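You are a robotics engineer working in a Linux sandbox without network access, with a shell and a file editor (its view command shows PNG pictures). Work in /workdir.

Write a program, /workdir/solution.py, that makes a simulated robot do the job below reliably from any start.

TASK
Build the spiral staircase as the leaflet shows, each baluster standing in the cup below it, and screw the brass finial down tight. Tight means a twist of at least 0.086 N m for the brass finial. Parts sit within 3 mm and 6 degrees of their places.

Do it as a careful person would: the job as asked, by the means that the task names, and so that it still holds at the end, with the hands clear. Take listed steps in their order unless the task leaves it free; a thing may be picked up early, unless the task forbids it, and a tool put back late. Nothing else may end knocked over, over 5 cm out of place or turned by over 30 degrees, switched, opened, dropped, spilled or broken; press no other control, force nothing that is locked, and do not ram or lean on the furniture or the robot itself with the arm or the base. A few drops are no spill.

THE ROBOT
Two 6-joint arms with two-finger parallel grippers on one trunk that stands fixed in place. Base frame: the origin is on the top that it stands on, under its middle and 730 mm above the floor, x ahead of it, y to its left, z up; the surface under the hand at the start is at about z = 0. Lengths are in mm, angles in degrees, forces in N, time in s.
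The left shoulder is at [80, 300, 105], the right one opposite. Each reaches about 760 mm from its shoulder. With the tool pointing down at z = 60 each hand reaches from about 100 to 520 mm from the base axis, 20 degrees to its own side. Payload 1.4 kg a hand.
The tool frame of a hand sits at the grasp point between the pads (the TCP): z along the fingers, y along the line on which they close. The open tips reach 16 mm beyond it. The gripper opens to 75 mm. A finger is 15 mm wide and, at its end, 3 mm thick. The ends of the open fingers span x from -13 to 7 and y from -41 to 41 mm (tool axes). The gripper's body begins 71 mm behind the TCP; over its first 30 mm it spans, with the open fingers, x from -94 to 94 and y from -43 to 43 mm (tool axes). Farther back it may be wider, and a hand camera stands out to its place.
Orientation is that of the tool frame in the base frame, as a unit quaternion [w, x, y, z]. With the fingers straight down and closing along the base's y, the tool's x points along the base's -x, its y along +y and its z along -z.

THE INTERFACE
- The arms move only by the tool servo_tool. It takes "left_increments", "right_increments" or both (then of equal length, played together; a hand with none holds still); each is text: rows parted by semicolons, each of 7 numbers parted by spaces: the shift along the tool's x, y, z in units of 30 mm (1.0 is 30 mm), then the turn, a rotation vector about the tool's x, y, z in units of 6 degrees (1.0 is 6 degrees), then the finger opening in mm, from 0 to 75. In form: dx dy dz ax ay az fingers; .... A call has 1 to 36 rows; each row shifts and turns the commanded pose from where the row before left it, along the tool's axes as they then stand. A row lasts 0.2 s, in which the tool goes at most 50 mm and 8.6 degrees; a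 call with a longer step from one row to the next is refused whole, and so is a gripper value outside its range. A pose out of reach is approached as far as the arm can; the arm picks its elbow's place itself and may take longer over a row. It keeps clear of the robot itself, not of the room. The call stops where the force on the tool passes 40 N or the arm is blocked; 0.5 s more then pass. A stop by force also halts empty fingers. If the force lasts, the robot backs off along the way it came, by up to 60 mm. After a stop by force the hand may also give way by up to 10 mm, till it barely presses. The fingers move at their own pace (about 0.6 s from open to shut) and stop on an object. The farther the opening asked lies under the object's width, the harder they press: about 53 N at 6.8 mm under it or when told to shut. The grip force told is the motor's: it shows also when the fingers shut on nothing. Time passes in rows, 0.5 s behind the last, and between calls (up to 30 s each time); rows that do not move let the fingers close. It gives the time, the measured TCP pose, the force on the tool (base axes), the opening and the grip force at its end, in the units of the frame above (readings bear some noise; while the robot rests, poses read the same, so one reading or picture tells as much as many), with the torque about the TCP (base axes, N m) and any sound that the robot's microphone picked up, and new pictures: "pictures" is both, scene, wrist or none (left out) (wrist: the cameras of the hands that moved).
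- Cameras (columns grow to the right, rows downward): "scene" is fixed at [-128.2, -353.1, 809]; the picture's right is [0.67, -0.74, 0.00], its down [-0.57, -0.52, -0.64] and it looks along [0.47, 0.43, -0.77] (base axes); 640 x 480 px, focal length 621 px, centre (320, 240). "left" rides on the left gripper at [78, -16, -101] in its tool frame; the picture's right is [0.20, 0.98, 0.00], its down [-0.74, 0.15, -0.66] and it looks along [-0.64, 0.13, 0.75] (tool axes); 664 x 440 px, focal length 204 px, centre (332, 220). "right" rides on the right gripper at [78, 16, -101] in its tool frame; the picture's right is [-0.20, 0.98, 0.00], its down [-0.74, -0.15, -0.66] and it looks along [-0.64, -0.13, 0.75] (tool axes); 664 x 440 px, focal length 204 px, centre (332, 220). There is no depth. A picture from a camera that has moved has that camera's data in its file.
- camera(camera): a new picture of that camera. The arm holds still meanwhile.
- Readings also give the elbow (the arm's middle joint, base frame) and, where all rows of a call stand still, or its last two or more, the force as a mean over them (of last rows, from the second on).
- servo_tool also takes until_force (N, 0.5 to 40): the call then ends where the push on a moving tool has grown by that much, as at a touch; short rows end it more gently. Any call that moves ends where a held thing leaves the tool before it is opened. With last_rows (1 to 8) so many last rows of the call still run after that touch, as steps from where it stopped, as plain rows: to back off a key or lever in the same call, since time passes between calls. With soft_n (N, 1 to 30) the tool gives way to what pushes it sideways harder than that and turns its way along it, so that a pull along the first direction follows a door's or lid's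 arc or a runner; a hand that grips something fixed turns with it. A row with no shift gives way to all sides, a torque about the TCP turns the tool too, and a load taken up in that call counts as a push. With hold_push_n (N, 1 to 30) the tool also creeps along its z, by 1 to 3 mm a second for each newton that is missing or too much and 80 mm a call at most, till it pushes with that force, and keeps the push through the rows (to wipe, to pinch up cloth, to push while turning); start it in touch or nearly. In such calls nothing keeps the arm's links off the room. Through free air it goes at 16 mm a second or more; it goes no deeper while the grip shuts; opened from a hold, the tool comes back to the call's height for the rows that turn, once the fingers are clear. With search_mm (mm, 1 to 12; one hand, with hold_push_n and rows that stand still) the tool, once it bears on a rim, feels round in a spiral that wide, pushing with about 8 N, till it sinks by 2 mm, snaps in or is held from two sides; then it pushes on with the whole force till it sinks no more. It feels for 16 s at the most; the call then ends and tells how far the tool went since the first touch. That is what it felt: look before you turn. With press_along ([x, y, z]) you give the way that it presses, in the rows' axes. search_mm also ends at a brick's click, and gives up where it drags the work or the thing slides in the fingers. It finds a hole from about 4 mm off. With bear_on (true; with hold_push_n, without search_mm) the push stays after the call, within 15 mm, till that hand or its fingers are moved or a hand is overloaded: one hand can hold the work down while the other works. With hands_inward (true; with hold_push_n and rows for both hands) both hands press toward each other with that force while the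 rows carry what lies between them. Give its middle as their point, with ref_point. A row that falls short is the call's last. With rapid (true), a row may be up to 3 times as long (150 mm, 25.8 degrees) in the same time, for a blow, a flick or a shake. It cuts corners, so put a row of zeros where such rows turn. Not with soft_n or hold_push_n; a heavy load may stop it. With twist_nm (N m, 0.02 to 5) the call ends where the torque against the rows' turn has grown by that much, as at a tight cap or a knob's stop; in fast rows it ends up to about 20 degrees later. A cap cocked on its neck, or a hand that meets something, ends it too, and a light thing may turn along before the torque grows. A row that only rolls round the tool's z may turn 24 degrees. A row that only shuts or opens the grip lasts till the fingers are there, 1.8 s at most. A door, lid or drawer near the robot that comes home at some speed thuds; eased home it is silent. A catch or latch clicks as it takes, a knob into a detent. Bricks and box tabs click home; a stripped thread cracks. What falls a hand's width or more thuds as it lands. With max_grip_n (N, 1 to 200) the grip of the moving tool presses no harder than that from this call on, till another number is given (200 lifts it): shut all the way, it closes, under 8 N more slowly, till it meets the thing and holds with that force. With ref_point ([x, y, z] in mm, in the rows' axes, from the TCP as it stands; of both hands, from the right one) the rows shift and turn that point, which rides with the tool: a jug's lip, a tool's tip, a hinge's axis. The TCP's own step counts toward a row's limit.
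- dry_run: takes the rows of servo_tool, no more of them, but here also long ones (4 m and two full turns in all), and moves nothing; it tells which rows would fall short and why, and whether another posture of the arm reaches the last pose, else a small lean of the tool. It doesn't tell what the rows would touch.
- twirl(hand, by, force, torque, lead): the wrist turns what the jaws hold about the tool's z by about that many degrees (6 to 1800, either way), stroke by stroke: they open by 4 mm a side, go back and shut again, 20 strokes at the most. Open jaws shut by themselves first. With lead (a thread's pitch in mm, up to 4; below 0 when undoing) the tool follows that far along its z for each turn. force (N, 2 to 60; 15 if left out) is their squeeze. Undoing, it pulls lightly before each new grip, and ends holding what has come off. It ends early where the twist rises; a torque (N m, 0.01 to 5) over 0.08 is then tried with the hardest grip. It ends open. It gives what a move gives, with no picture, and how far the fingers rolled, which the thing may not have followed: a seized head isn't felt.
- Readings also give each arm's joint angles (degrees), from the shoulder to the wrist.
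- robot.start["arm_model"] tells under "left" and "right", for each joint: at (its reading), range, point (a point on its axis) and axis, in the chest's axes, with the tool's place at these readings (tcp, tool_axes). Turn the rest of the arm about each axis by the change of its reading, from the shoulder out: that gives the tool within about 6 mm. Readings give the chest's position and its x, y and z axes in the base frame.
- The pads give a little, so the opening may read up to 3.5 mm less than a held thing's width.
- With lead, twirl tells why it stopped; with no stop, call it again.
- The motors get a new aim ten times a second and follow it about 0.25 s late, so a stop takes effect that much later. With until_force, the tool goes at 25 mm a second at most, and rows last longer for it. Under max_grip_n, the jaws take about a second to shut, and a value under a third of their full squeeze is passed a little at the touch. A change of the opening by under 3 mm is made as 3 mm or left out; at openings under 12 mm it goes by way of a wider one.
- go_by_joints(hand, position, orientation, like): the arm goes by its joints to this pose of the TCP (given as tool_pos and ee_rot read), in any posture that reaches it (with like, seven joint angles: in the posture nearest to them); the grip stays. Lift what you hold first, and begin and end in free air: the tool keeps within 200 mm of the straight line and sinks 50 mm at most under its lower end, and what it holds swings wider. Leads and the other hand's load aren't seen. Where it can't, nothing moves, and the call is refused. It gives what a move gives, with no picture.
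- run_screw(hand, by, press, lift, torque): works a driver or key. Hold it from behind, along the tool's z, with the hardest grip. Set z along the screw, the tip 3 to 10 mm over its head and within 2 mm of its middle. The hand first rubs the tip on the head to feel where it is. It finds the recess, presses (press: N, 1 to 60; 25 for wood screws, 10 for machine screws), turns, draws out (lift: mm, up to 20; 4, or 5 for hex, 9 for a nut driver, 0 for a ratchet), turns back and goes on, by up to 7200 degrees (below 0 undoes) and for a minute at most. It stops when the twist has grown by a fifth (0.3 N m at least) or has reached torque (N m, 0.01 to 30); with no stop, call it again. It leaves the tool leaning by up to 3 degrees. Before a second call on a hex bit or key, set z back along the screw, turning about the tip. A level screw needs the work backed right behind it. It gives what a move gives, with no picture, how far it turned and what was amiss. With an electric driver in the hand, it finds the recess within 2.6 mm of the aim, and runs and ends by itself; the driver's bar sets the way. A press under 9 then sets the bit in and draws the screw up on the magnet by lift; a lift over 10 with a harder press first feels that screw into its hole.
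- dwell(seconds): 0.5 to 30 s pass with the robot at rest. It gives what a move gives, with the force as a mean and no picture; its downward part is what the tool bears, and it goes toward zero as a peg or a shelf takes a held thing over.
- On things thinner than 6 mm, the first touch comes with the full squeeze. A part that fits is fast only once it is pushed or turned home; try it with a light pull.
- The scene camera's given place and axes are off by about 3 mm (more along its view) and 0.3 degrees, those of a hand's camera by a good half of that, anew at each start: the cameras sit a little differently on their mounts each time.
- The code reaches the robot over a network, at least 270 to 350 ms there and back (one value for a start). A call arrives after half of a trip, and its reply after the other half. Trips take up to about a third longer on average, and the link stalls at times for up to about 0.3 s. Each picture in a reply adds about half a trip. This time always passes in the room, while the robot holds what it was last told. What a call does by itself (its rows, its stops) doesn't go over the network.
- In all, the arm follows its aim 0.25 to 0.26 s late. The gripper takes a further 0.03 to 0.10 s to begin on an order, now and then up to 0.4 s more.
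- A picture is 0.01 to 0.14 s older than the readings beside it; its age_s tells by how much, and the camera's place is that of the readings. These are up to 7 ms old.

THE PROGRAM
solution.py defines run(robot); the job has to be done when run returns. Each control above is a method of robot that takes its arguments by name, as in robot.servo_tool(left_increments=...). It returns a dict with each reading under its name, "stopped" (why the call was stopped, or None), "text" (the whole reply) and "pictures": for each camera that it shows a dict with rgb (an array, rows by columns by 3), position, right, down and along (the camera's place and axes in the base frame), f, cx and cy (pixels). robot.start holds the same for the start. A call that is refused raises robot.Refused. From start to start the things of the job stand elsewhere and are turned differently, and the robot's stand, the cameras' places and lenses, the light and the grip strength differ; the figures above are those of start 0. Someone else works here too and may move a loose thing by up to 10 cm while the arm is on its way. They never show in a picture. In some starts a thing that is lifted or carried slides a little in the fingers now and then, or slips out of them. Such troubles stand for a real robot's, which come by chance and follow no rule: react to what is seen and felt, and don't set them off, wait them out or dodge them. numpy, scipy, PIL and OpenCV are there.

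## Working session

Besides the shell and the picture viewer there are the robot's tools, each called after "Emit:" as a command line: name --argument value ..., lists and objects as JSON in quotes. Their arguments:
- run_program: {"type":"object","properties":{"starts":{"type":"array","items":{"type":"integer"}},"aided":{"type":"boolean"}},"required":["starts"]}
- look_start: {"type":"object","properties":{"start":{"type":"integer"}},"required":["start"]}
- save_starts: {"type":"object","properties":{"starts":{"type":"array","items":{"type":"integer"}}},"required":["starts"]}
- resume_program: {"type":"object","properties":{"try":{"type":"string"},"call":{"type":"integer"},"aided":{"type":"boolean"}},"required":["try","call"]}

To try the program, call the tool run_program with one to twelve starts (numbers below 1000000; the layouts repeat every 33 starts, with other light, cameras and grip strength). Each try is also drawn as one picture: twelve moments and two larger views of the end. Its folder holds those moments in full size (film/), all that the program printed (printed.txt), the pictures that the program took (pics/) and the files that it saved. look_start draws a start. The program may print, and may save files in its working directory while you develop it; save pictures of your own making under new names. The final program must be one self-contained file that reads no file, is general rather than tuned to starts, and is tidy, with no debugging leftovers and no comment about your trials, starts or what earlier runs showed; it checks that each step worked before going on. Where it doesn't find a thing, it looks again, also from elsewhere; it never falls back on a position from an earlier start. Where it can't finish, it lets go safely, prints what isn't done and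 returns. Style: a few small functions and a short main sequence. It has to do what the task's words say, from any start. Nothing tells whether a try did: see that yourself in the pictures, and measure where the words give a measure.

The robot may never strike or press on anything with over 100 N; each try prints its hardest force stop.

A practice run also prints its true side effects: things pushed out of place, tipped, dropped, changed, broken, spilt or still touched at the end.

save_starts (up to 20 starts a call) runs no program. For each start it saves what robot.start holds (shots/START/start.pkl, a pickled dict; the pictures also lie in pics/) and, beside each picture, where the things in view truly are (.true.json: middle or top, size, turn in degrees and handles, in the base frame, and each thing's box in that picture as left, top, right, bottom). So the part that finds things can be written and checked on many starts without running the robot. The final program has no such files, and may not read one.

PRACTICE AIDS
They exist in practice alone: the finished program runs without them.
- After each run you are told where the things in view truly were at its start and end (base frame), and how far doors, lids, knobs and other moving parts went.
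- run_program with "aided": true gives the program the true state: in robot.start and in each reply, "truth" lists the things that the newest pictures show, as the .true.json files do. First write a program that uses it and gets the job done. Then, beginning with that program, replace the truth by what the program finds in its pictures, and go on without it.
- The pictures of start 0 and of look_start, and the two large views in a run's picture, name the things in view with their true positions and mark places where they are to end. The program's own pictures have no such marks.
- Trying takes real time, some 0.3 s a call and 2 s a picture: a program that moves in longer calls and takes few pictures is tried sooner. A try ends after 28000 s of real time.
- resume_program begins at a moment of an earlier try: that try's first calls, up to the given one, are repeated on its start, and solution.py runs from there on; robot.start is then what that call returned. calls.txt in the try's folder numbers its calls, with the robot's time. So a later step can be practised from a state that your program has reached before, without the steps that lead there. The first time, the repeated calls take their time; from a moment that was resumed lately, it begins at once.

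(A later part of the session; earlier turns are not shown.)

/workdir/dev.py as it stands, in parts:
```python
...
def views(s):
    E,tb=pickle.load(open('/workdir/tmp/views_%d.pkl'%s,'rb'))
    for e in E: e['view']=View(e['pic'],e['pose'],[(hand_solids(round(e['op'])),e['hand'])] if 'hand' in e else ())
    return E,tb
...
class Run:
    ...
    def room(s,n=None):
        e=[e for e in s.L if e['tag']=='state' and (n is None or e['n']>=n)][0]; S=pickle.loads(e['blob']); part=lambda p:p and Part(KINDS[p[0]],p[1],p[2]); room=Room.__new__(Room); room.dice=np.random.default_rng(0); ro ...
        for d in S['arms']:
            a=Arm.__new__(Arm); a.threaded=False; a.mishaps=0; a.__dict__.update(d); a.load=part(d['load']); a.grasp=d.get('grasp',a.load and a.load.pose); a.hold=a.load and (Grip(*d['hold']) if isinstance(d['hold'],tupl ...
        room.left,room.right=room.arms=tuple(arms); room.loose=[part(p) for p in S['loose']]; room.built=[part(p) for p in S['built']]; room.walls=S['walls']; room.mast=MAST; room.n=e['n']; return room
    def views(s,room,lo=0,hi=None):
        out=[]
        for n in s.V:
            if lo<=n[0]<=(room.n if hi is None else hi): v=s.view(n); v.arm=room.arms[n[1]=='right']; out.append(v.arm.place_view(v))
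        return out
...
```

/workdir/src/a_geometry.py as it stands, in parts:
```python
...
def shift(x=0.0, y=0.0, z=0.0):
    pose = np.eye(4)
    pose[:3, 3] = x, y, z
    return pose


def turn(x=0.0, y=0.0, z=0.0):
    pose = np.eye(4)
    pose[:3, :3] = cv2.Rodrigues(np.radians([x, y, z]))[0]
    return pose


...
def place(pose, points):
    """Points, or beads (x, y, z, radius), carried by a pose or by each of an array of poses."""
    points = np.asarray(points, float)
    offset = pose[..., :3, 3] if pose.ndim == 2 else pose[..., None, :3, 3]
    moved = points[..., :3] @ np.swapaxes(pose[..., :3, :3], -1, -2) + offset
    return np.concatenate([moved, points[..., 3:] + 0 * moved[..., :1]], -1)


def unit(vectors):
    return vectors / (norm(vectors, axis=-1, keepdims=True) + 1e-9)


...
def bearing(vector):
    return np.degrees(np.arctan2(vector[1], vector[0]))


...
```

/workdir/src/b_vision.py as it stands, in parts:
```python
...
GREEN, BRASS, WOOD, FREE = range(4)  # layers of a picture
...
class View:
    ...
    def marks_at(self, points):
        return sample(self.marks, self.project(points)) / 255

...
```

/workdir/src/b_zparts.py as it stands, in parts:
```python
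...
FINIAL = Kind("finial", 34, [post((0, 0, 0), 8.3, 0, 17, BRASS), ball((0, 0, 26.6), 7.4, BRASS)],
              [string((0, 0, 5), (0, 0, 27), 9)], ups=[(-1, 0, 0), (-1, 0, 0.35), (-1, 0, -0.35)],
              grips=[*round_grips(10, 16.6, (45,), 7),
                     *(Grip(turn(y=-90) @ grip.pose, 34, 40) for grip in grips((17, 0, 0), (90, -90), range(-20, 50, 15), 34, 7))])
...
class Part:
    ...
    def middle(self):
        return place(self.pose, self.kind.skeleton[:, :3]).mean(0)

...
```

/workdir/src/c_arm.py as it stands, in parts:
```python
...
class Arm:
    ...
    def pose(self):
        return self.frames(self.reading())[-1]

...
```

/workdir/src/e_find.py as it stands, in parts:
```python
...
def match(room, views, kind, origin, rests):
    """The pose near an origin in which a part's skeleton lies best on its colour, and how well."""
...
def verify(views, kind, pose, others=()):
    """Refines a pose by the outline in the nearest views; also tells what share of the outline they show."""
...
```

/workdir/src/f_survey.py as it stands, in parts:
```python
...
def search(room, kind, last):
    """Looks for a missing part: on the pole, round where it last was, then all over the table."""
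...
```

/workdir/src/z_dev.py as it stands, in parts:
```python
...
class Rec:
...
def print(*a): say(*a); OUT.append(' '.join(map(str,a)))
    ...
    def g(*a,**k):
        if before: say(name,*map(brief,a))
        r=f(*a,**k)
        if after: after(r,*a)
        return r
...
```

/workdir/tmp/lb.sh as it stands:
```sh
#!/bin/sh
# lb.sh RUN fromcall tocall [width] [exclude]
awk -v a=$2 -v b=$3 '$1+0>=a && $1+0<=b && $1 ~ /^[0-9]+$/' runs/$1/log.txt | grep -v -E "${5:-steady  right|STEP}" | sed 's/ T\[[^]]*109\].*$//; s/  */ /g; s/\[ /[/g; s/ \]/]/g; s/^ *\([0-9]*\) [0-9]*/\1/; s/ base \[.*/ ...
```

```bash
cd /workdir && export OMP_NUM_THREADS=1 && sh tmp/lb.sh 040_start0 672 700 180; cat > tmp/s27.py <<'E'
from dev import *
R=Run(sys.argv[1]); lo,hi=map(int,sys.argv[2:4]); kind=sys.argv[4]
for n,e in R.V.items():
    if lo<=n[0]<=hi:
        T={t['name'].split()[-1]:t for t in e['truth']}
        if kind in T and 'base' in T:
            d=np.array(T[kind]['centre'])-T['base']['centre']; away=unit((np.array([*T['base']['centre'][:2],0])+[6,0,0]-e['pose'][:3,3])*[1,1,0])
            print(n,T[kind]['centre'],T['base']['centre'],'away %.1f across %.1f'%(d@away,np.cross(away,d)[2]),T[kind]['tilt'],'eye',e['pose'][:3,3])
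E
python tmp/s27.py 040_start0 685 740 finial | cut -c1-170
```

```text
672 refit True finial [238 231 8] y-86 T[240 227 12] y-90 t115 lag[-0 -0 -1] Lf0.57 Lf0.46
674 refit True finial [238 231 8] y-90 T[240 227 12] y-90 t115 lag[-0 1 -0] Lf0.70 Lf0.45
676 refit True finial [239 230 8] y-89 T[240 227 12] y-90 t115 lag[-0 1 0] Lf0.64 Lf0.42
684 took hand[3 -0 2][0 -0 -0] w17 Lf0.68
684 thread 205.0
688 touch_down 205.0
689 sight [1 0 24] a205 hand[3 -0 1][0 -0 0] w17 lag[-1 0 0] Lf0.79 Ls0.82
694 sight [-1 5 12] a205 hand[3 -0 1][0 -0 -0] w17 lag[-0 0 6] Lf0.82 Ls0.90
698 sight [0 -0 25] a205 hand[4 -0 1][0 -0 -0] w17 lag[-0 -0 0] Lf0.94 Ls0.85
700 sight [0 -0 17] a205 hand[4 -0 1][0 -0 -0] w17 lag[-0 -0 0] Lf0.80 Ls0.79
(689, 'left') [375.0, 125.0, 247.0] [373.0, 125.0, 109.0] away 1.6 across 1.2 33 eye [261.17 212.21 260.53]
(694, 'left') [371.0, 121.0, 237.0] [373.0, 125.0, 109.0] away 0.6 across -4.4 32 eye [257.2  208.05 246.52]
(698, 'left') [375.0, 125.0, 248.0] [373.0, 125.0, 109.0] away 1.6 across 1.2 33 eye [261.75 211.99 261.05]
(700, 'left') [375.0, 125.0, 240.0] [373.0, 125.0, 109.0] away 1.6 across 1.2 34 eye [261.51 211.71 254.14]
(702, 'left') [376.0, 123.0, 237.0] [373.0, 125.0, 109.0] away 3.6 across 0.1 31 eye [261.62 210.32 245.37]
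(704, 'left') [374.0, 123.0, 243.0] [373.0, 125.0, 109.0] away 2.0 across -1.0 33 eye [260.97 210.72 256.59]
(708, 'left') [377.0, 123.0, 241.0] [373.0, 125.0, 109.0] away 4.4 across 0.7 33 eye [263.38 209.11 254.79]
(710, 'left') [379.0, 121.0, 235.0] [373.0, 125.0, 109.0] away 7.2 across 0.3 32 eye [264.96 207.61 243.98]
(712, 'left') [375.0, 122.0, 243.0] [373.0, 125.0, 109.0] away 3.4 across -1.3 33 eye [261.86 209.29 256.27]
(716, 'left') [373.0, 125.0, 239.0] [373.0, 125.0, 109.0] away 0.0 across 0.0 33 eye [259.64 212.37 252.33]
(718, 'left') [373.0, 125.0, 237.0] [373.0, 125.0, 109.0] away 0.0 across 0.0 32 eye [259.17 211.59 247.12]
(720, 'left') [373.0, 125.0, 242.0] [373.0, 125.0, 109.0] away 0.0 across 0.0 34 eye [259.76 211.34 256.63]
(723, 'left') [378.0, 122.0, 241.0] [373.0, 125.0, 109.0] away 5.8 across 0.5 33 eye [264.23 208.4  254.87]
(725, 'left') [380.0, 119.0, 230.0] [373.0, 125.0, 109.0] away 9.2 across -0.7 33 eye [266.29 207.36 241.24]
(727, 'left') [378.0, 121.0, 243.0] [373.0, 125.0, 109.0] away 6.4 across -0.3 34 eye [264.25 208.42 257.22]
(729, 'left') [373.0, 127.0, 242.0] [373.0, 125.0, 109.0] away -1.2 across 1.6 33 eye [259.66 213.68 255.37]
(731, 'left') [373.0, 126.0, 240.0] [373.0, 125.0, 109.0] away -0.6 across 0.8 33 eye [259.07 213.2  253.87]
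(733, 'left') [371.0, 127.0, 233.0] [373.0, 125.0, 109.0] away -2.8 across 0.4 33 eye [257.08 214.09 244.13]
(736, 'left') [339.0, 167.0, 157.0] [373.0, 125.0, 109.0] away -52.4 across 13.2 95 eye [249.26 222.12 276.07]
```

```bash
cd /workdir && export OMP_NUM_THREADS=1 && cat > tmp/s28.py <<'E'
from dev import *
for d in sorted(glob.glob('runs/03[67]_*')+glob.glob('runs/040_*')):
    try: R=Run(d.split('/')[1])
    except Exception as x: continue
    S=[e for e in R.L if e['tag']=='state']
    if not S: continue
    f=[p for p in pickle.loads(S[0]['blob'])['loose'] if p[0]=='finial']
    t0=[t for e in R.V.values() for t in e['truth'] if 'finial' in t['name']]
    line='%-12s survey %s true %s |'%(d[5:],'%.0f'%np.degrees(np.arccos(f[0][1][2,2])) if f else '-',t0[0]['tilt'] if t0 else '-')
    seen={}
    for e in R.T:
        if e['kind']=='finial' and (e['n'] not in seen or e['share']>seen[e['n']]['share']): seen[e['n']]=e
    for n,e in list(seen.items())[:6]:
        t=[t for t in R.V[n]['truth'] if 'finial' in t['name']]
        line+=' %.0f/%s(%.2f)'%(np.degrees(np.arccos(e['fit'][2,2])),t[0]['tilt'] if t else '-',e['share'])
    print(line)
E
python tmp/s28.py | cut -c1-170
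```

```text
036_start0   survey 108 true 115 | 109/115(0.74) 107/115(0.89) 105/115(0.72) 100/115(0.79) 103/115(0.62) 68/115(0.69)
036_start1   survey - true 111 |
036_start10  survey 88 true 93 | 81/93(0.48) 85/93(0.78) 101/93(0.51) 85/93(0.82) 84/93(0.61) 101/93(0.96)
036_start14  survey 84 true 93 | 83/93(0.91) 88/93(0.68) 91/93(0.78) 93/93(0.78) 88/93(0.78)
036_start18  survey 95 true 93 | 79/93(0.86) 93/93(0.83) 102/93(0.78) 92/93(0.91) 77/93(0.72) 99/93(0.76)
036_start2   survey - true 93 | 94/93(0.89) 93/93(0.68) 93/93(0.72) 110/93(0.89) 93/93(0.81)
036_start24  survey 84 true 93 | 112/93(0.72) 95/93(0.70) 70/93(0.88) 96/93(0.87) 86/93(0.92) 107/93(0.75)
036_start25  survey 101 true 93 | 79/93(0.72) 105/93(0.50) 77/93(0.41) 95/93(0.76) 73/93(0.53) 98/93(0.73)
036_start3   survey 95 true 93 | 90/93(0.76) 98/93(0.83) 95/93(0.88) 95/93(0.84) 94/93(0.80) 94/93(0.87)
036_start4   survey 93 true 93 | 91/93(0.80) 86/93(0.72) 92/93(0.77) 81/93(0.63) 98/93(0.79) 87/93(0.63)
036_start7   survey 94 true 93 | 94/93(0.83) 95/93(0.85) 92/93(0.80) 82/93(0.75) 79/93(0.70) 79/93(0.57)
036_start9   survey 96 true 93 | 103/93(0.68) 94/93(0.83) 93/93(0.83) 100/93(0.83) 93/93(0.79)
037_start11  survey 95 true 93 | 97/93(0.80) 93/93(0.73) 93/93(0.73) 90/93(0.85) 99/93(0.74)
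037_start12  survey 91 true 93 | 91/93(0.80) 96/93(0.73) 91/93(0.80) 92/93(0.81) 93/93(0.71) 91/93(0.81)
037_start13  survey 81 true 93 | 89/93(0.48) 85/93(0.79) 89/93(0.78) 76/93(0.72) 101/93(0.54) 81/93(0.79)
037_start15  survey 118 true 115 | 63/115(0.65) 118/115(0.82) 122/115(0.88) 117/115(0.83) 117/115(0.27) 118/115(0.90)
037_start16  survey 94 true 93 | 92/93(0.82) 96/93(0.86) 95/93(0.83) 92/93(0.70) 107/93(0.76) 88/93(0.65)
037_start17  survey 89 true 93 | 86/93(0.79) 104/93(0.70) 97/93(0.72) 94/93(0.72) 94/93(0.87) 89/93(0.73)
037_start19  survey 100 true 104 | 96/104(0.69) 100/104(0.85) 97/104(0.46) 77/104(0.83) 74/104(0.65) 100/104(0.64)
037_start20  survey 88 true 93 | 83/93(0.79) 84/93(0.67) 85/93(0.74) 88/93(0.79) 89/93(0.78) 88/93(0.00)
037_start21  survey 92 true 93 | 92/93(0.85) 90/93(0.77) 92/93(0.68) 87/93(0.95) 85/93(0.86) 92/93(0.73)
037_start5   survey 68 true 93 | 69/93(0.70) 62/93(0.72) 117/93(0.82) 67/93(0.62) 75/93(0.77)
037_start6   survey 103 true 93 | 118/93(0.67) 107/93(0.68) 77/93(0.55) 98/93(0.65) 103/93(0.82) 77/93(0.64)
037_start8   survey 104 true 98 | 105/98(0.67) 69/98(0.72) 106/98(0.71) 101/98(0.78) 103/98(0.62)
040_start0   survey 82 true 115 | 84/115(0.55) 75/115(0.61) 70/115(0.65) 105/115(0.78) 122/115(0.68) 82/115(0.57)
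040_start1   survey 109 true 111 | 111/111(0.65) 115/111(0.28) 106/111(0.53) 111/111(1.00) 120/111(0.67)
040_start11  survey 94 true 93 | 99/93(0.80) 94/93(0.68) 91/93(0.80) 95/93(0.67) 93/93(0.70) 94/93(0.84)
040_start14  survey 93 true 93 | 95/93(0.81) 92/93(0.74) 92/93(0.88) 94/93(0.71) 90/93(0.72) 93/93(0.92)
040_start2   survey 95 true 93 | 91/93(0.72) 117/93(1.00) 78/93(0.80) 93/93(0.91) 102/93(0.82) 95/93(0.72)
040_start21  survey 93 true 93 | 93/93(0.88) 96/93(0.74) 91/93(0.75) 84/93(0.74) 90/93(0.84) 93/93(0.76)
040_start4   survey 92 true 93 | 99/93(0.66) 94/93(0.90) 88/93(0.74) 94/93(0.77) 99/93(0.65) 80/93(0.47)
040_start5   survey 65 true 93 | 118/93(0.68) 62/93(0.78) 61/93(0.76) 70/93(0.64) 74/93(0.79) 112/93(0.67)
040_start7   survey 94 true 93 | 90/93(0.83) 102/93(0.72) 78/93(0.70) 103/93(0.68) 104/93(0.70) 78/93(0.48)
040_start8   survey 98 true 98 | 104/98(0.64) 90/98(0.61) 99/98(0.75) 96/98(0.68) 98/98(0.83)
040_start9   survey 92 true 93 | 90/93(0.62) 90/93(0.81) 96/93(0.76) 86/93(0.84) 92/93(0.78) 92/93(0.76)
```

```bash
cd /workdir && export OMP_NUM_THREADS=1 && cat > tmp/s28.py <<'E'
from dev import *
for d in sorted(glob.glob('runs/03[67]_*')+glob.glob('runs/040_*')):
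    try: R=Run(d.split('/')[1])
    except Exception as x: continue
    L=open(d+'/log.txt').read().splitlines()
    T=[i for i,l in enumerate(L) if ' take ' in l and 'finial' in l]
    if not T: continue
    for i in T[:1]:
        n0=int(L[i].split()[0]); g=L[i].split()[-2]
        S=[e for e in R.L if e['tag']=='state' and e['n']==n0][-1]; f=[p for p in pickle.loads(S['blob'])['loose'] if p[0]=='finial'][0]
        line='%-12s %-9s before %.0f |'%(d[5:],g,np.degrees(np.arccos(f[1][2,2])))
        seen={}
        for e in R.T:
            if e['kind']=='finial' and e['n'][0]>n0 and (e['n'] not in seen or e['share']>seen[e['n']]['share']): seen[e['n']]=e
        for n,e in list(seen.items())[:7]:
            t=[t for t in R.V[n]['truth'] if 'finial' in t['name']]
            line+=' %.0f/%s(%.2f)'%(np.degrees(np.arccos(e['fit'][2,2])),t[0]['tilt'] if t else '-',e['share'])
        print(line)
E
python tmp/s28.py | cut -c1-170; sed -n 1,60p src/b_zparts.py; sed -n 70,118p src/b_vision.py
```

```text
036_start0   b0/90     before 108 | 115/115(0.70) 114/115(0.68) 114/115(0.76) 113/114(0.79) 3/2(0.77) 1/3(0.82) 2/3(0.67)
036_start10  b0/90     before 88 | 96/93(0.76) 93/93(0.68) 91/93(0.75) 101/94(0.73) 6/1(0.77) 3/3(0.71) 4/3(0.76)
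# ---------------------------------------------------------------- the parts (origin: bottom of the bore) and the hand

REACH, RISE, PITCH = 61.0, 17.0, 30.0  # from the pole to a baluster; height and angle from one tread to the next
KNOB, RAIL_END = (REACH, 0, 70.6), (55.8, -24.7, 57.1)
LANDING_POSTS = (0, 26.8, 53.6, 80.6)
FIRST_CUP, SOCKET = -75.0, -108.0  # bearings on the base


def plate(last):
    angles = np.linspace(-4, last, 6)
    return Solid([(polar(68, a, z), polar(2, a, z)) for a in angles for z in (13, RISE)])


def baluster(angle):
    foot = polar(REACH, angle, 0)
    return [post(foot, 1.73, RISE, 72), ball(foot + [0, 0, 73.4], 2.4, GREEN)]


def string(start, end, radius, spacing=7):
    """Beads (x, y, z, radius) along a line."""
    count = round(norm(np.subtract(end, start)) / spacing) + 1
    return np.c_[np.linspace(start, end, count), np.full(count, radius)]


def plate_beads(last):
    return [(*polar(r, a, 15), 6) for r in (30, 47, 62) for a in np.linspace(8, last - 5, round(r * last / 700))]


class Grip:
    """A way to take a part: the tool's pose in the part's frame, the part's width there, and how unwelcome it is.

    Once the fingers have closed it counts as its `held` grip: a slanted one turns the part, a round part has no front."""

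    def __init__(self, pose, width, cost, held=None, play=16):
        self.pose, self.width, self.cost, self.held, self.opening = pose, width, cost, held or self, round(width + play)


def grips(point, headings, leans, width, back=0, cost=0, slant=None):
    square = [Grip(tool(point, heading, lean) @ shift(z=-back), width, cost) for heading in headings for lean in leans]
    return square + [Grip(about(point, turn(*side * np.array(slant))) @ grip.pose, width, cost + 50, grip, 28)
                     for grip in square if slant for side in (-1, -0.5, 0.5, 1)]


def round_grips(height, width, leans, back=0):
    """The grips on a round part: from all sides as it stands, and from above as it lies."""
    standing = grips((0, 0, height), [0], leans, width, back)
    return [*standing, *(Grip(turn(z=a) @ grip.pose, width, 0, grip) for grip in standing for a in range(20, 360, 20)),
            *grips((0, 0, height), [0], range(60, 136, 15), width, 7, 10, slant=(36, 0, 0)),
            *grips((0, 0, height), [180], range(-135, -44, 15), width, 7, 20, slant=(36, 0, 0))]


class Kind:
    """A sort of part: solids for fitting its outline, beads for finding it and for keeping clear of it.

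    ups: the directions that may point up as it lies on the table, the handiest first."""

    def __init__(self, name, height, solids, beads, more_beads=(), ups=((-1, 0, 0),), grips=(), holder=(), crown=()):
        self.name, self.height, self.solids, self.colour, self.grips = name, height, solids, solids[0].colour, grips
        self.skeleton, self.beads = np.vstack(beads), np.vstack([*beads, *more_beads])
        self.corners = np.vstack([solid.corners for solid in solids])
def sample(image, pixels):
    """Bilinear values of an image at any array of pixels; zero outside."""
    flat = np.clip(pixels.reshape(-1, 2), -9, 9999).astype(np.float32)
    grid = np.resize(flat, (len(flat) // 1000 + 1, 1000, 2))
    values = np.float32(cv2.remap(image, grid, None, cv2.INTER_LINEAR))
    return values.reshape(-1, *image.shape[2:])[:len(flat)].reshape(pixels.shape[:-1] + image.shape[2:])


def blur(image, sigma):
    return cv2.GaussianBlur(image, (0, 0), sigma)


def align(view, pose, points, pixels, normals, prior, doubt, scale, colours=None):
    """Moves a pose so that its points project onto the lines through the pixels.

    doubt: how far the pose may be from the prior, as (x, y, z, turn x, turn y, turn z).
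    An outline may show a little wider or narrower than it is, by a halo for each of its colours."""
    weights, halo = np.diag((0.25 / np.r_[doubt, 0.5, 0.7]) ** 2), np.zeros(2)
    kinds = np.zeros((len(points), 2)) if colours is None else np.eye(2)[colours]
    for _ in range(5):
        world = place(pose, points)
        local = (world - view.eye) @ view.pose[:3, :3]
        miss = ((view.project(world) - pixels) * normals).sum(1) + kinds @ halo
        slope = np.c_[normals, -(normals * local[:, :2]).sum(1) / local[:, 2]] * (view.focal / local[:, 2:])
        slope = slope @ view.pose[:3, :3].T
        slope = np.c_[slope, np.radians(np.cross(world - pose[:3, 3], slope)), kinds]
        trust = slope.T / (1 + (miss / scale) ** 2) ** 2
        away = np.r_[pose[:3, 3] - prior[:3, 3], rotation(pose @ inv(prior)), halo]
        step = -np.linalg.solve(trust @ slope + weights, trust @ miss + weights @ away)
        pose = shift(*step[:3]) @ about(pose[:3, 3], turn(*step[3:6])) @ pose
        halo += step[6:]
    return pose, miss


# ---------------------------------------------------------------- the tiled base (origin: foot of the pole)

TILE, DECK, POLE = 19.5, 14.0, 204.0


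def lattice(half):
    i, j = np.mgrid[-half:half + 1, -half:half + 1].reshape(2, -1)
    return np.c_[i, j, 0 * i] * TILE


def tile_corners(view):
    """Pixels where two red and two white tiles meet."""
    red, grey, blue = cv2.split(np.float32(view.rgb))
    smooth = blur(np.log(grey + 10), 1.2)
    xx, yy, xy = (cv2.Sobel(smooth, cv2.CV_32F, *order) for order in ((2, 0), (0, 2), (1, 1)))Traceback (most recent call last):
  File "/workdir/tmp/s28.py", line 10, in <module>
    S=[e for e in R.L if e['tag']=='state' and e['n']==n0][-1]; f=[p for p in pickle.loads(S['blob'])['loose'] if p[0]=='finial'][0]
      ~~~~~~~~~~~~~~~~~~~~~~~~~~~~~~~~~~~~~~~~~~~~~~~~~~~~^^^^
IndexError: list index out of range
```

```bash
cd /workdir && export OMP_NUM_THREADS=1 && sed -i "s/\[p for p in pickle.loads(S\['blob'\])\['loose'\] if p\[0\]=='finial'\]\[0\]/([p for p in pickle.loads(S['blob'])['loose'] if p[0]=='finial'] or [(0,np.eye(4))])[0]/; s/S=\[e for e in R.L if e\['tag'\]=='state' and e\['n'\]==n0\]\[-1\]/S=[e for e in R.L if e['tag']=='state' and e['n']<=n0][-1]/" tmp/s28.py && python tmp/s28.py | cut -c1-170
```

```text
036_start0   b0/90     before 108 | 115/115(0.70) 114/115(0.68) 114/115(0.76) 113/114(0.79) 3/2(0.77) 1/3(0.82) 2/3(0.67)
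036_start10  b0/90     before 88 | 96/93(0.76) 93/93(0.68) 91/93(0.75) 101/94(0.73) 6/1(0.77) 3/3(0.71) 4/3(0.76)
036_start18  8.]       before 95 | 99/93(0.76) 95/93(0.86) 109/93(0.77) 94/93(0.82) 89/93(0.77) 85/93(0.77) 83/94(0.93)
036_start24  b0/75     before 84 | 107/93(0.75) 109/93(0.80) 112/93(0.68) 117/93(0.70) 116/94(0.58) 104/93(0.77) 107/93(0.73)
036_start25  b0/105    before 101 | 98/93(0.73) 95/93(0.71) 93/93(0.70) 107/94(0.73) 5/2(0.79) 1/3(0.86) 8/2(0.58)
036_start3   b0/90     before 95 | 94/93(0.87) 90/93(0.86) 94/93(0.86) 87/93(0.79) 3/8(0.77) 5/7(0.71) 8/3(0.78)
036_start4   ~b-180/-75 before 93 | 93/93(0.63) 94/93(0.67) 92/92(0.70) 2/1(0.64) 2/1(0.68) 92/93(0.80) 92/93(0.77)
037_start12  b0/105    before 91 | 91/93(0.81) 92/93(0.75) 92/93(0.76) 101/94(0.76) 3/1(0.83) 2/0(0.77) 4/2(0.76)
037_start13  0/45      before 81 | 81/93(0.79) 81/93(0.57) 81/93(0.64) 82/93(0.72) 92/92(0.78) 1/11(0.92) 2/10(0.88)
037_start15  b0/105    before 118 | 118/115(0.90) 118/115(0.92) 117/115(0.66) 121/115(0.77) 0/2(0.86) 1/3(0.74) 1/2(0.75)
037_start16  10.]      before 94 | 95/93(0.75) 95/93(0.65) 95/93(0.75) 96/93(0.80) 90/93(0.69) 90/93(0.72) 90/93(0.76)
037_start17  8.]       before 89 | 89/93(0.73) 89/93(0.82) 95/93(0.92) 90/93(0.77) 90/93(0.74) 90/93(0.68) 90/93(0.73)
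037_start19  ~b0/60    before 100 | 100/104(0.64) 100/104(0.70) 100/104(0.74) 97/103(0.68) 3/7(0.70) 1/6(0.74) 3/7(0.76)
037_start20  ~b0/75    before 88 | 88/93(0.00) 87/93(0.81) 92/93(0.82) 94/93(0.88) 90/93(0.91) 101/93(0.78) 92/93(0.84)
037_start21  8.]       before 92 | 92/93(0.73) 92/93(0.69) 87/93(0.71) 93/93(0.52) 93/93(0.61) 93/93(0.69) 108/94(0.78)
040_start0   0/45      before 82 | 82/115(0.57) 82/115(0.70) 82/115(0.64) 76/114(0.68) 7/33(0.79) 4/32(0.82) 8/33(0.94)
040_start11  ~b0/90    before 94 | 94/93(0.84) 94/93(0.74) 95/93(0.84) 86/95(0.38) 86/95(0.38) 86/95(0.29) 94/95(0.34)
040_start14  6.]       before 93 | 93/93(0.92) 93/93(0.83) 92/93(0.75) 87/93(0.82) 90/93(0.76) 90/93(0.78) 90/93(0.81)
040_start2   b0/90     before 95 | 95/93(0.72) 95/93(0.77) 95/93(0.70) 96/95(0.78) 12/1(0.74) 2/2(0.66) 7/0(0.71)
040_start21  11.]      before 93 | 93/93(0.76) 86/93(0.74) 86/93(0.66) 98/94(0.74) 90/93(0.71) 91/93(0.76) 91/93(0.82)
040_start4   9.]       before 92 | 92/93(0.82) 92/93(0.79) 87/93(0.58) 99/94(0.84) 91/93(0.62) 91/93(0.62) 91/93(0.77)
040_start5   4.]       before 65 | 65/93(0.54) 114/93(0.63) 114/93(0.52) 60/89(0.70) 90/93(0.75) 90/93(0.85) 91/93(0.80)
040_start7   15.]      before 94 | 94/93(0.65) 94/93(0.68) 94/93(0.76) 96/93(0.67) 90/93(0.75) 90/93(0.82) 90/93(0.87)
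040_start9   b0/90     before 92 | 92/93(0.76) 93/93(0.79) 92/93(0.74) 89/92(0.82) 3/1(0.87) 4/1(0.68) 4/1(0.82)
```

```bash
cd /workdir && export OMP_NUM_THREADS=1 && cat tmp/s20.py; python tmp/s20.py 040_start14 377 379 382 386 389 399
```

```text
exec(open('dev.py').read())
def show1(r,calls,S=320,cols=4,pad=1.6,which=0):
    out=[]
    for n in [n for n in r.V if n[0] in calls]:
        v=r.view(n); T=[e for e in r.T if e['n']==n]; M=[]
        ks=list(dict.fromkeys(e['kind'] for e in T)); T=[[e for e in T if e['kind']==k][which] for k in ks]
        for e in T:
            v.pose=e['vpose']; so=[post((0,0,0),2.7,-e['len'],0,BRASS)] if e['kind']=='rod' else KINDS[e['kind']].solids
            M+=[(contour(v,so,e['fit'])[::2],RED),(contour(v,so,e['prior'])[::4],CYAN)]
        out.append(tile(v,[(np.vstack([m for m,_ in M]),None),*M],S,label='%d%s %s'%(n[0],n[1][0],' '.join('%.2f'%e['share'] for e in T)),pad=pad) if M else tile(v,[],S,box=(0,-112,664),label=n))
    return out
if __name__=='__main__' and len(sys.argv)>2:
    r=Run(sys.argv[1]); sheet(show1(r,list(map(int,sys.argv[2:]))))
```

View /workdir/tmp/a.png

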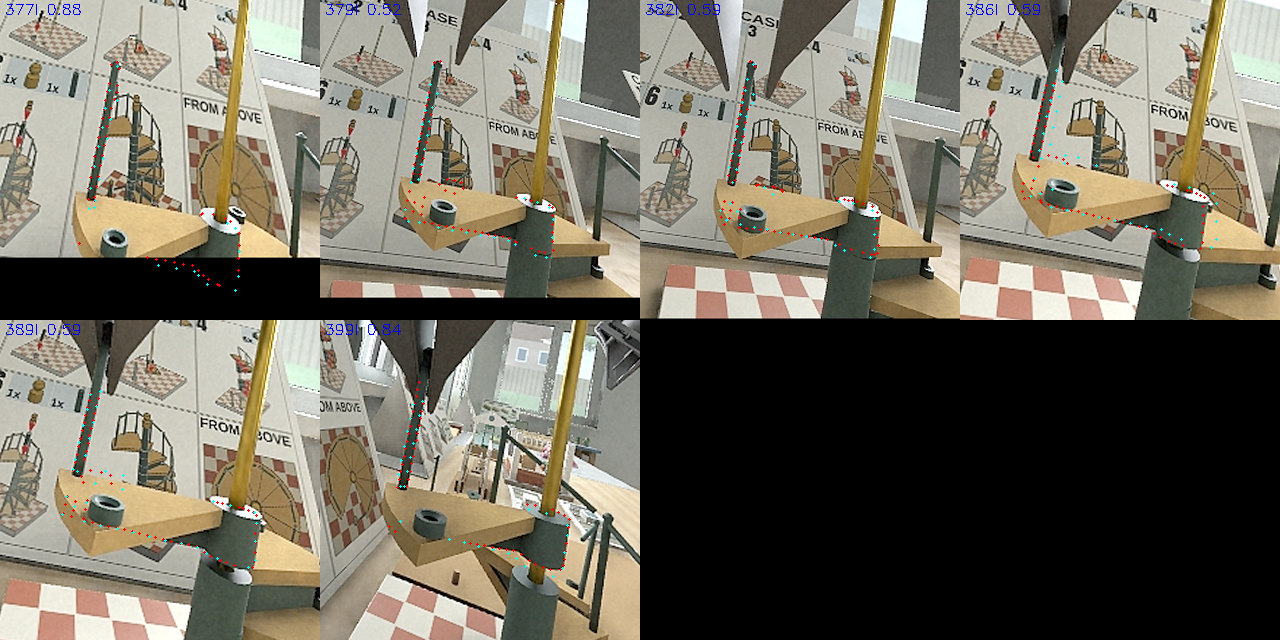

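```bash
cd /workdir && export OMP_NUM_THREADS=1 && python tmp/s20.py 040_start1 511 515 531 535 544 577 590 602; awk '$1+0>=505 && $1+0<=541' runs/040_start1/log.txt | grep -v STEP | cut -c1-200; sed -n 515,520p runs/040_start1/calls.txt; python - <<'E'
from dev import *
R=Run('040_start1')
for e in R.L:
    if e['tag']=='rest' and 508<=e['n']<=541: print(e['n'],e['aim'],e['q']-e['aim'],e['lag'])
for e in R.T:
    if 508<=e['n'][0]<=541: print(e['n'],e['fit'][:3,3],e['fit'][:3,2],e['hand'][:3,3],e['hand'][:3,2],e['hand'][:3,1])
E
```

```text
 505  1371 restage  left tread@[135. 468.   1.] h-210/20 [176.5 585.3   2.8]
 505  1371 take  left tread@[135. 468.   1.] h-210/20
 509  1381    refit True tread [113.1 441.4  34.3] y-161 T[111 435  35] y-160 t17 lag[-0.7  0.9 -0.7] Lt0.78
 511  1386    refit True tread [111.9 440.6  34.2] y-161 T[111 435  35] y-160 t17 lag[-1.3 -0.5 -0.6] Lt0.81
 515  1397    refit True tread [111.  439.5  32.2] y-161 T[112 435  35] y-160 t17 lag[-3.1 -3.3  3.2] Lt0.80
 519  1410   !! servo_tool stopped in row 1 (left hand): the force on the tool passed its limit at 43 N (the readings {}
 519  1410 Trouble: the left arm was stopped: stopped in row 1 (left hand): the force on the tool passed its limit at 43 N (the readings are from after the stop); the commanded pose is now the measure
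 519  1410 steady  left
 522  1417 steady  right
 525  1427 restage  left tread@[135. 465.  -0.] h-210/-0 [176.5 585.3   2.8]
 525  1427 take  left tread@[135. 465.  -0.] h-210/-0
 529  1437    refit True tread [115.1 453.4  34.5] y-161 T[118 447  35] y-160 t17 lag[ 0.8 -0.9  0.4] Lt0.76
 531  1442    refit True tread [114.5 452.7  34.7] y-161 T[118 447  35] y-160 t17 lag[-0.5 -0.1 -0.9] Lt0.80
 535  1453    refit True tread [113.6 452.1  34.2] y-160 T[118 448  35] y-160 t17 lag[-2.8 -1.6  3.3] Lt0.77
 540  1472 Trouble: the tread has slipped from the left hand.
 540  1472 steady  left
515 1397.3 s camera
516 1401.3 s servo_tool
517 1404.7 s servo_tool
518 1408.2 s servo_tool
519 1409.8 s servo_tool
520 1411.0 s dwell
508 [-71.84 -42.01 136.47  63.61  77.43 -79.7 ] [-0.06  0.31  0.03 -0.21  0.27  0.2 ] [-0.73  0.85 -0.66]
510 [-68.89 -41.5  146.07  52.85  78.15 -77.32] [-0.41 -0.3   0.23  0.05 -0.05 -0.18] [-1.27 -0.47 -0.59]
512 [-68.3  -39.76 151.39  45.81  78.25 -76.71] [-0.2  -0.64 -1.09  2.29  0.05  0.21] [-2.06 -3.11  4.97]
513 [-68.3  -39.76 151.39  45.81  78.25 -76.71] [ 0.3  -0.74 -0.79  1.99  0.45  0.51] [-1.9  -3.37  3.94]
514 [-68.3  -39.76 151.39  45.81  78.25 -76.71] [-0.3  -0.24 -0.89  2.09  0.25  0.11] [-3.09 -3.3   3.18]
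516 [-68.11 -37.9  153.42  42.66  78.34 -76.28] [-0.09 -1.3  -3.12  5.04  0.56  0.48] [-3.38 -2.92 14.71]
517 [-68.11 -37.9  153.42  42.66  78.34 -76.28] [ 0.01 -0.6  -3.12  5.04  0.86  0.48] [-4.29 -3.5  13.08]
518 [-68.11 -37.9  153.42  42.66  78.34 -76.28] [ 0.21 -0.9  -3.22  4.94  0.86  0.28] [-3.23 -2.34 14.49]
522 [-68.75 -41.59 143.67  54.73  78.89 -77.3 ] [-0.45  1.89  1.13  1.47 -1.79 -1.  ] [ -0.55 -12.28 -12.36]
525 [-22.51 -36.62 101.13  75.57  87.68   1.04] [ 0.01  0.12 -0.13  0.23 -0.08  0.16] [-0.27 -0.52 -0.01]
528 [-40.98 -30.42 134.27  63.9  102.53 -48.99] [ 0.18  0.02 -0.17  0.2  -0.23  0.29] [ 0.75 -0.91  0.38]
530 [-44.59 -25.89 141.86  50.25 103.22 -52.92] [-0.11  0.49 -0.06  0.05 -0.02 -0.08] [-0.47 -0.08 -0.9 ]
532 [-46.12 -23.35 146.49  42.94 102.63 -54.38] [ 0.12 -0.75 -0.49  1.56  0.47  0.28] [-2.48 -1.33  4.2 ]
533 [-46.12 -23.35 146.49  42.94 102.63 -54.38] [ 0.12 -0.35 -0.59  1.66  0.27 -0.12] [-2.26 -1.63  3.48]
534 [-46.12 -23.35 146.49  42.94 102.63 -54.38] [ 0.12 -0.35 -0.49  1.56  0.47  0.18] [-2.81 -1.61  3.27]
536 [-46.77 -22.06 148.29  39.87 102.48 -54.78] [ 0.67 -1.54 -1.99  4.23  0.72  0.38] [-2.09 -2.18 12.37]
537 [-46.77 -22.06 148.29  39.87 102.48 -54.78] [ 0.47 -1.34 -1.89  4.13  0.92  0.08] [-3.31 -1.72 11.8 ]
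538 [-46.77 -22.06 148.29  39.87 102.48 -54.78] [-0.13 -0.94 -2.19  4.23  0.42 -0.32] [-3.46 -1.2  11.51]
(509, 'left') [136.95 466.98   2.33] [ 0.05 -0.28  0.96] [120.85 456.27  98.4 ] [ 0.28  0.2  -0.94] [0.18 0.95 0.26]
(511, 'left') [135.72 466.03   2.11] [ 0.05 -0.27  0.96] [128.48 457.93  56.14] [ 0.28  0.2  -0.94] [0.19 0.95 0.26]
(515, 'left') [134.59 464.61  -0.36] [ 0.06 -0.26  0.96] [129.2  456.89  34.14] [ 0.27  0.19 -0.94] [0.18 0.95 0.24]
(529, 'left') [138.52 479.19   2.39] [ 0.06 -0.28  0.96] [138.9  447.93  98.56] [-0.06  0.26 -0.96] [0.19 0.95 0.24]
(531, 'left') [137.97 478.25   2.41] [ 0.06 -0.28  0.96] [140.53 468.32  56.24] [-0.07  0.28 -0.96] [0.19 0.95 0.26]
(535, 'left') [136.95 477.67   1.89] [ 0.06 -0.27  0.96] [136.73 469.75  34.76] [-0.08  0.27 -0.96] [0.19 0.95 0.25]
```

View /workdir/tmp/a.png

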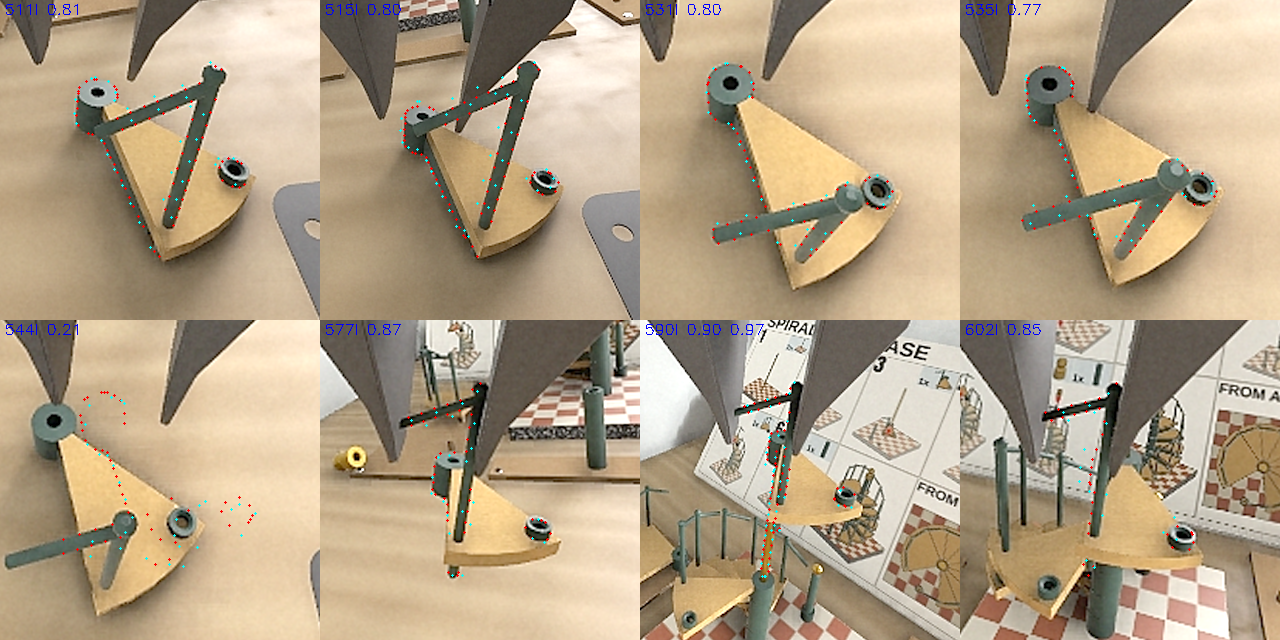

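```bash
cd /workdir && cat > tmp/s29.py <<'E'
import glob,re,collections,sys
C=collections.defaultdict(collections.Counter)
for d in sorted(sum((glob.glob('runs/%s_*'%r) for r in sys.argv[1:]),[])):
    L=open(d+'/log.txt').read().splitlines(); cur=None; rest=False
    for l in L:
        w=l.split()
        if len(w)<3: continue
        if w[2]=='restage': rest=True; continue
        if w[2]=='take':
            m=re.search(r'(left|right) (\w+)@\[.*?\] (\S+) ?(\w*)',l); arm,kind,g,thr=m.groups()
            fam=re.match(r'~?[a-z]?',g).group()
            if fam in('h',) : fam+=g[1:].split('/')[0]
            cur=(kind,fam,'restage' if rest else 'pole' if thr=='True' else 'direct'); rest=False; C[cur]['n']+=1; where=d[5:].replace('_start','/')+':'+w[0]
        elif w[2]=='Trouble:' and cur:
            t=' '.join(w[3:]); k=next((x for x in('slipped','askew','turned','sticks','does not go','not where it was','not where it should','left the tool','force','in the way','reach','free way') if x in t),t[:20])
            C[cur][k]+=1
            if k not in('sticks','turned'): cur=None
        elif w[2]=='accept':
            if cur: C[cur]['ok' if w[3]=='True' else 'rel']+=1
            cur=None
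        elif w[2]=='put_down' and cur and cur[2]=='restage': C[cur]['down']+=1
for k in sorted(C): print(*k,dict(C[k]))
E
python tmp/s29.py 036 037 040
```

```text
finial  direct {'n': 5, 'reach': 2, 'slipped': 1, 'not where it should': 1, 'left the tool': 1}
finial b direct {'n': 29, 'not where it should': 1, 'ok': 18, 'the finial lies the ': 2, 'reach': 1, 'does not go': 2, 'rel': 1, 'in the way': 3, 'slipped': 1}
finial b restage {'n': 12, 'down': 9, 'the finial lies the ': 1, 'slipped': 1, 'not where it was': 1}
finial ~ pole {'n': 1, 'slipped': 1}
finial ~b direct {'n': 5, 'not where it should': 1, 'ok': 1, 'not where it was': 1, 'slipped': 2}
finial ~b restage {'n': 3, 'not where it was': 2, 'down': 1}
landing  direct {'n': 25, 'rel': 9, 'ok': 15, 'in the way': 1}
landing  pole {'n': 17, 'rel': 7, 'ok': 10}
landing  restage {'n': 1, 'down': 1}
landing h30 restage {'n': 1, 'down': 1}
landing ~ restage {'n': 2, 'down': 2}
newel  direct {'n': 25, 'slipped': 1, 'not where it was': 2, 'ok': 20, 'not where it should': 2, 'turned': 1}
newel b restage {'n': 9, 'not where it was': 1, 'askew': 1, 'down': 7}
newel ~ direct {'n': 15, 'ok': 13, 'not where it should': 1, 'not where it was': 1}
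newel ~b restage {'n': 1, 'askew': 1}
sleeve  direct {'n': 24, 'ok': 21, 'sticks': 4, 'neither hand can get': 1, 'not where it was': 1}
sleeve ~ direct {'n': 3, 'ok': 3}
tread  direct {'n': 216, 'ok': 136, 'rel': 66, 'reach': 7, 'sticks': 10, 'free way': 4, 'not where it should': 1, 'turned': 2}
tread  pole {'n': 54, 'ok': 38, 'rel': 15, 'row 1 steps farther ': 1}
tread  restage {'n': 37, 'down': 36, 'left the tool': 1, 'reach': 1}
tread b direct {'n': 6, 'askew': 1, 'reach': 1, 'rel': 2, 'slipped': 2}
tread b pole {'n': 57, 'reach': 5, 'rel': 9, 'ok': 36, 'sticks': 2, 'askew': 4, 'slipped': 2, 'turned': 1}
tread b restage {'n': 2, 'not where it was': 1, 'reach': 1}
tread e direct {'n': 15, 'rel': 10, 'not where it was': 1, 'not where it should': 3, 'slipped': 1}
tread e pole {'n': 3, 'not where it was': 1, 'askew': 1, 'rel': 1}
tread e restage {'n': 5, 'in the way': 1, 'down': 4}
tread h-15 pole {'n': 1, 'turned': 1, 'ok': 1}
tread h-15 restage {'n': 1, 'down': 1}
tread h-150 restage {'n': 8, 'down': 8}
tread h-180 restage {'n': 2, 'force': 1, 'reach': 1}
tread h-210 restage {'n': 3, 'force': 1, 'slipped': 1, 'down': 1, 'free way': 1}
tread h-30 pole {'n': 2, 'not where it was': 1, 'ok': 1}
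tread h-30 restage {'n': 3, 'down': 2, 'left the tool': 1}
tread h0 pole {'n': 1, 'rel': 1}
tread h0 restage {'n': 3, 'down': 3, 'reach': 1}
tread h15 pole {'n': 1, 'slipped': 1}
tread h30 pole {'n': 1, 'ok': 1}
tread h30 restage {'n': 3, 'down': 2, 'not where it was': 1}
tread ~ restage {'n': 5, 'not where it was': 1, 'down': 4}
```

```bash
cd /workdir && export OMP_NUM_THREADS=1 && cat > tmp/s30.py <<'E'
from dev import *
def hyps(pose):
    mid=place(pose,(0,0,15)); h=bearing(pose[:3,2])
    return [shift(*mid)@turn(z=h+half)@turn(y=t)@shift(z=-15) for half in (0,180) for t in (69,81,93,105,117)]
for name in sys.argv[1:]:
    R=Run(name); room=R.room(); V=R.views(room); f=[p for p in room.loose if p.kind is FINIAL]
    t=[t for e in R.V.values() for t in e['truth'] if 'finial' in t['name']]
    if not f: print(name,'none'); continue
    out=[verify(V,FINIAL,p) for p in hyps(f[0].pose)]
    d=sorted(norm(v.eye-f[0].pose[:3,3]) for v in V if v.marks_at(f[0].middle()[None])[0,FREE]>.5)[:5]
    print(name,'true',t[0]['tilt'],'was %.0f'%np.degrees(np.arccos(f[0].pose[2,2])),' '.join('%.0f(%.2f)'%(np.degrees(np.arccos(p[2,2])),s)+' |'*(i==4) for i,(p,s) in enumerate(out)),np.round(d),flush=True)
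E
(python tmp/s30.py 040_start0 040_start1 040_start5 040_start8 040_start11 040_start14 040_start2 040_start4 040_start7 > tmp/o1.txt 2>&1 &  python tmp/s30.py 036_start0 037_start15 037_start5 037_start19 037_start13 036_start24 036_start25 037_start6 036_start10 > tmp/o2.txt 2>&1; wait); cat tmp/o1.txt tmp/o2.txt | cut -c1-200; cat tmp/plan.py
```

```text
040_start0 true 115 was 82 75(0.70) 89(0.73) 100(0.75) 103(0.72) 115(0.69) | 67(0.58) 72(0.65) 87(0.59) 101(0.66) 115(0.66) [288. 304. 307. 315. 326.]
040_start1 true 111 was 109 73(0.67) 92(0.67) 101(0.81) 106(0.88) 117(0.62) | 71(0.64) 77(0.64) 80(0.63) 92(0.50) 116(0.50) [214. 233. 280. 390. 405.]
040_start5 true 93 was 65 71(0.74) 84(0.71) 80(0.69) 89(0.68) 100(0.47) | 75(0.48) 91(0.60) 101(0.66) 103(0.59) 115(0.74) [258. 425. 449. 484. 513.]
040_start8 true 98 was 98 83(0.71) 82(0.70) 99(0.78) 100(0.79) 123(0.83) | 77(0.58) 80(0.57) 89(0.50) 93(0.56) 111(0.50) [251. 273. 301. 311. 332.]
040_start11 true 93 was 94 91(0.77) 93(0.79) 94(0.78) 95(0.81) 97(0.78) | 68(0.68) 87(0.61) 92(0.61) 94(0.61) 101(0.59) [209. 235. 295. 326. 337.]
040_start14 true 93 was 93 89(0.79) 92(0.79) 95(0.84) 96(0.80) 101(0.71) | 81(0.74) 86(0.76) 91(0.72) 96(0.67) 104(0.66) [322. 357. 365. 395. 401.]
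040_start2 true 93 was 95 90(0.75) 93(0.80) 93(0.79) 96(0.89) 99(0.97) | 79(0.75) 82(0.67) 86(0.72) 93(0.65) 104(0.54) [226. 236. 268. 320. 329.]
040_start4 true 93 was 92 90(0.77) 92(0.87) 92(0.85) 93(0.84) 105(0.72) | 79(0.73) 80(0.70) 92(0.60) 93(0.62) 107(0.61) [263. 270. 271. 282. 309.]
040_start7 true 93 was 94 72(0.80) 93(0.80) 95(0.80) 94(0.82) 102(0.74) | 78(0.70) 76(0.65) 83(0.74) 90(0.65) 109(0.67) [205. 269. 336. 350. 375.]
036_start0 true 115 was 108 88(0.72) 91(0.70) 104(0.70) 106(0.75) 116(0.78) | 60(0.59) 69(0.59) 91(0.53) 102(0.55) 114(0.56) [199. 240. 293. 294. 296.]
037_start15 true 115 was 118 79(0.66) 98(0.72) 104(0.80) 114(0.83) 119(0.86) | 68(0.61) 74(0.60) 78(0.57) 98(0.56) 105(0.65) [242. 272. 310. 322. 334.]
037_start5 true 93 was 68 67(0.74) 85(0.75) 89(0.85) 88(0.73) 113(0.59) | 79(0.61) 93(0.65) 101(0.65) 110(0.73) 114(0.80) [304. 417. 441. 474. 501.]
037_start19 true 104 was 100 67(0.79) 79(0.71) 104(0.77) 105(0.81) 106(0.79) | 74(0.79) 75(0.77) 79(0.70) 97(0.66) 112(0.60) [157. 269. 281. 302. 387.]
037_start13 true 93 was 81 76(0.75) 94(0.85) 94(0.87) 96(0.84) 95(0.81) | 81(0.57) 88(0.53) 93(0.52) 93(0.58) 110(0.47) [207. 317. 319. 319. 348.]
036_start24 true 93 was 84 78(0.73) 82(0.77) 86(0.84) 93(0.81) 98(0.82) | 90(0.73) 93(0.73) 96(0.80) 105(0.89) 114(0.91) [289. 293. 370. 476. 490.]
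036_start25 true 93 was 101 83(0.53) 92(0.78) 94(0.74) 96(0.75) 113(0.70) | 78(0.67) 84(0.66) 88(0.68) 92(0.60) 99(0.53) [223. 225. 263. 265. 268.]
037_start6 true 93 was 103 78(0.51) 88(0.58) 93(0.61) 105(0.62) 119(0.56) | 82(0.65) 80(0.63) 83(0.68) 93(0.53) 106(0.59) [237. 256. 281. 365. 381.]
036_start10 true 93 was 88 87(0.81) 88(0.86) 89(0.85) 92(0.84) 104(0.81) | 83(0.71) 86(0.65) 86(0.69) 98(0.58) 120(0.58) [279. 298. 340. 344. 359.]
exec(open('dev.py').read())
CEN={'stair tread':(TREAD,(29.5,6.4,36.5)),'stair landing':(LANDING,(29.5,21,36.5)),'pole sleeve':(SLEEVE,(0,0,28)),'newel post':(NEWEL,(0,0,34)),'brass finial':(FINIAL,(0,0,17))}
def alltruth(s):
    T={}
    for f in glob.glob(f'shots/{s}/pics/*.true.json'):
        for t in json.load(open(f))['things']: T[t['name'],tuple(t['centre'])]=t
    return list(T.values())
def true_room(s):
    class R: start=pickle.load(open(f'shots/{s}/start.pkl','rb'))
    room=Room(R); T=alltruth(s); b=[t for t in T if t['name']=='tiled stair base'][0]
    room.built=[Part(BASE,shift(*b['centre'][:2],DECK)@turn(z=b['yaw']))]
    sl=[t for t in T if 'sleeve' in t['name'] or 'newel' in t['name']]
    x0,y0=(sl[0]['centre'][0],sl[0]['centre'][1]+50*('newel' in sl[0]['name'])) if sl else (242,{6:120,25:320}[s])
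    for t in T:
        if t['name'] in CEN:
            k,c=CEN[t['name']]
            if k.round: P=turn(z=t['yaw'] if k is not FINIAL else (s*97)%360)@turn(y=t['tilt'])
            else:
                r=rotation(k.rests[1]); P=turn(*unit(r)*t['tilt']); P=turn(z=t['yaw']-bearing(P[:3,0]))@P
            room.loose.append(Part(k,shift(*t['centre'])@P@shift(*-np.array(c))))
    e=y0-322; room.walls=[[(0,-1,0,y0+345)],[(-1,0,.2,x0+283),(0,-1,0,y0-140),(0,0,1,-275)],[(0,1,0,-(e-15)),(0,0,1,-88),(-1,0,0,x0+160)],[(-1,0,.2,x0+283),(0,1,0,-(e-25))],[(0,1,0,-e),(0,0,1,-20),(-1,0,0,x0-30)],[(0,1,0,-(e-150)),(0,0,1,-155),(-1,0,0,x0-30)]]
    for a in room.arms: a.aim=a.solve(tool(a.root+polar(180,20*a.side*(a.side<0),250),20*a.side*(a.side<0),35))
    return room
def gname(g): return '~'*(g.held is not g)+gname0(g.held)
def gname0(g): return '%s%.0f/%.0f'%('h' if g.width==17.7 else 'e' if g.width==28.4 else 'b' if g.cost else '',bearing(-g.pose[:3,0]) if abs(g.pose[2,2])>.99 else bearing(g.pose[:3,1])-90,np.degrees(np.arctan2(-g.pose[2,0],-g.pose[2,2])))
if __name__=='__main__' and len(sys.argv)>1:
  for s in map(int,sys.argv[1:]):
    room=true_room(s); t0=time.time(); out=[]
    for kind in (NEWEL,*[TREAD]*7,LANDING,SLEEVE,FINIAL):
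        parts=[p for p in room.loose if p.kind is kind]; note=''; pick=0
        for i in range(3*bool(parts)):
            pick=move=None
            for room.margin in MARGINS:
                plan=Plan(room,kind,room.parts); pick=plan.best_pick(parts)
                if pick: break
                move=plan.possible() and plan.best_restaging(parts)
                if move: break
            if room.margin<3: note+=' m%d'%room.margin
            if pick or not move: break
            arm,part,g,pose=move; note+=' S%s(%s)'%(arm.name[0],gname(g)); part.pose=pose
        if pick:
            part,g=pick; room.loose.remove(part); c,way=plan.way_down(g.held); d=0 if kind.round else way[-1,1]; note+=' %s d%d c%d'%(gname(g),d,c)
            for _ in range(4):
                if d:
                    part.pose=plan.seat@turn(z=d)
                    for room.margin in MARGINS:
                        plan=Plan(room,kind,room.parts); pk=plan.best_pick([part])
                        if pk: break
                    if room.margin<3: note+=' m%d'%room.margin
                    if not pk: note+='>FAIL'; break
                    g=pk[1]; d=plan.way_down(g,part.pose)[1][-1,1]; note+='>%s d%d'%(gname(g),d)
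        elif pick is None: note+=' FAIL %s'%[p.middle()[:2].round() for p in parts]; room.loose.remove(parts[0])
        else: note+=' -'
        room.built.append(Part(kind,room.next_seat(kind)[0])); out.append(kind.name[:2]+note)
    print(s,round(time.time()-t0),'|'.join(out),flush=True)
```

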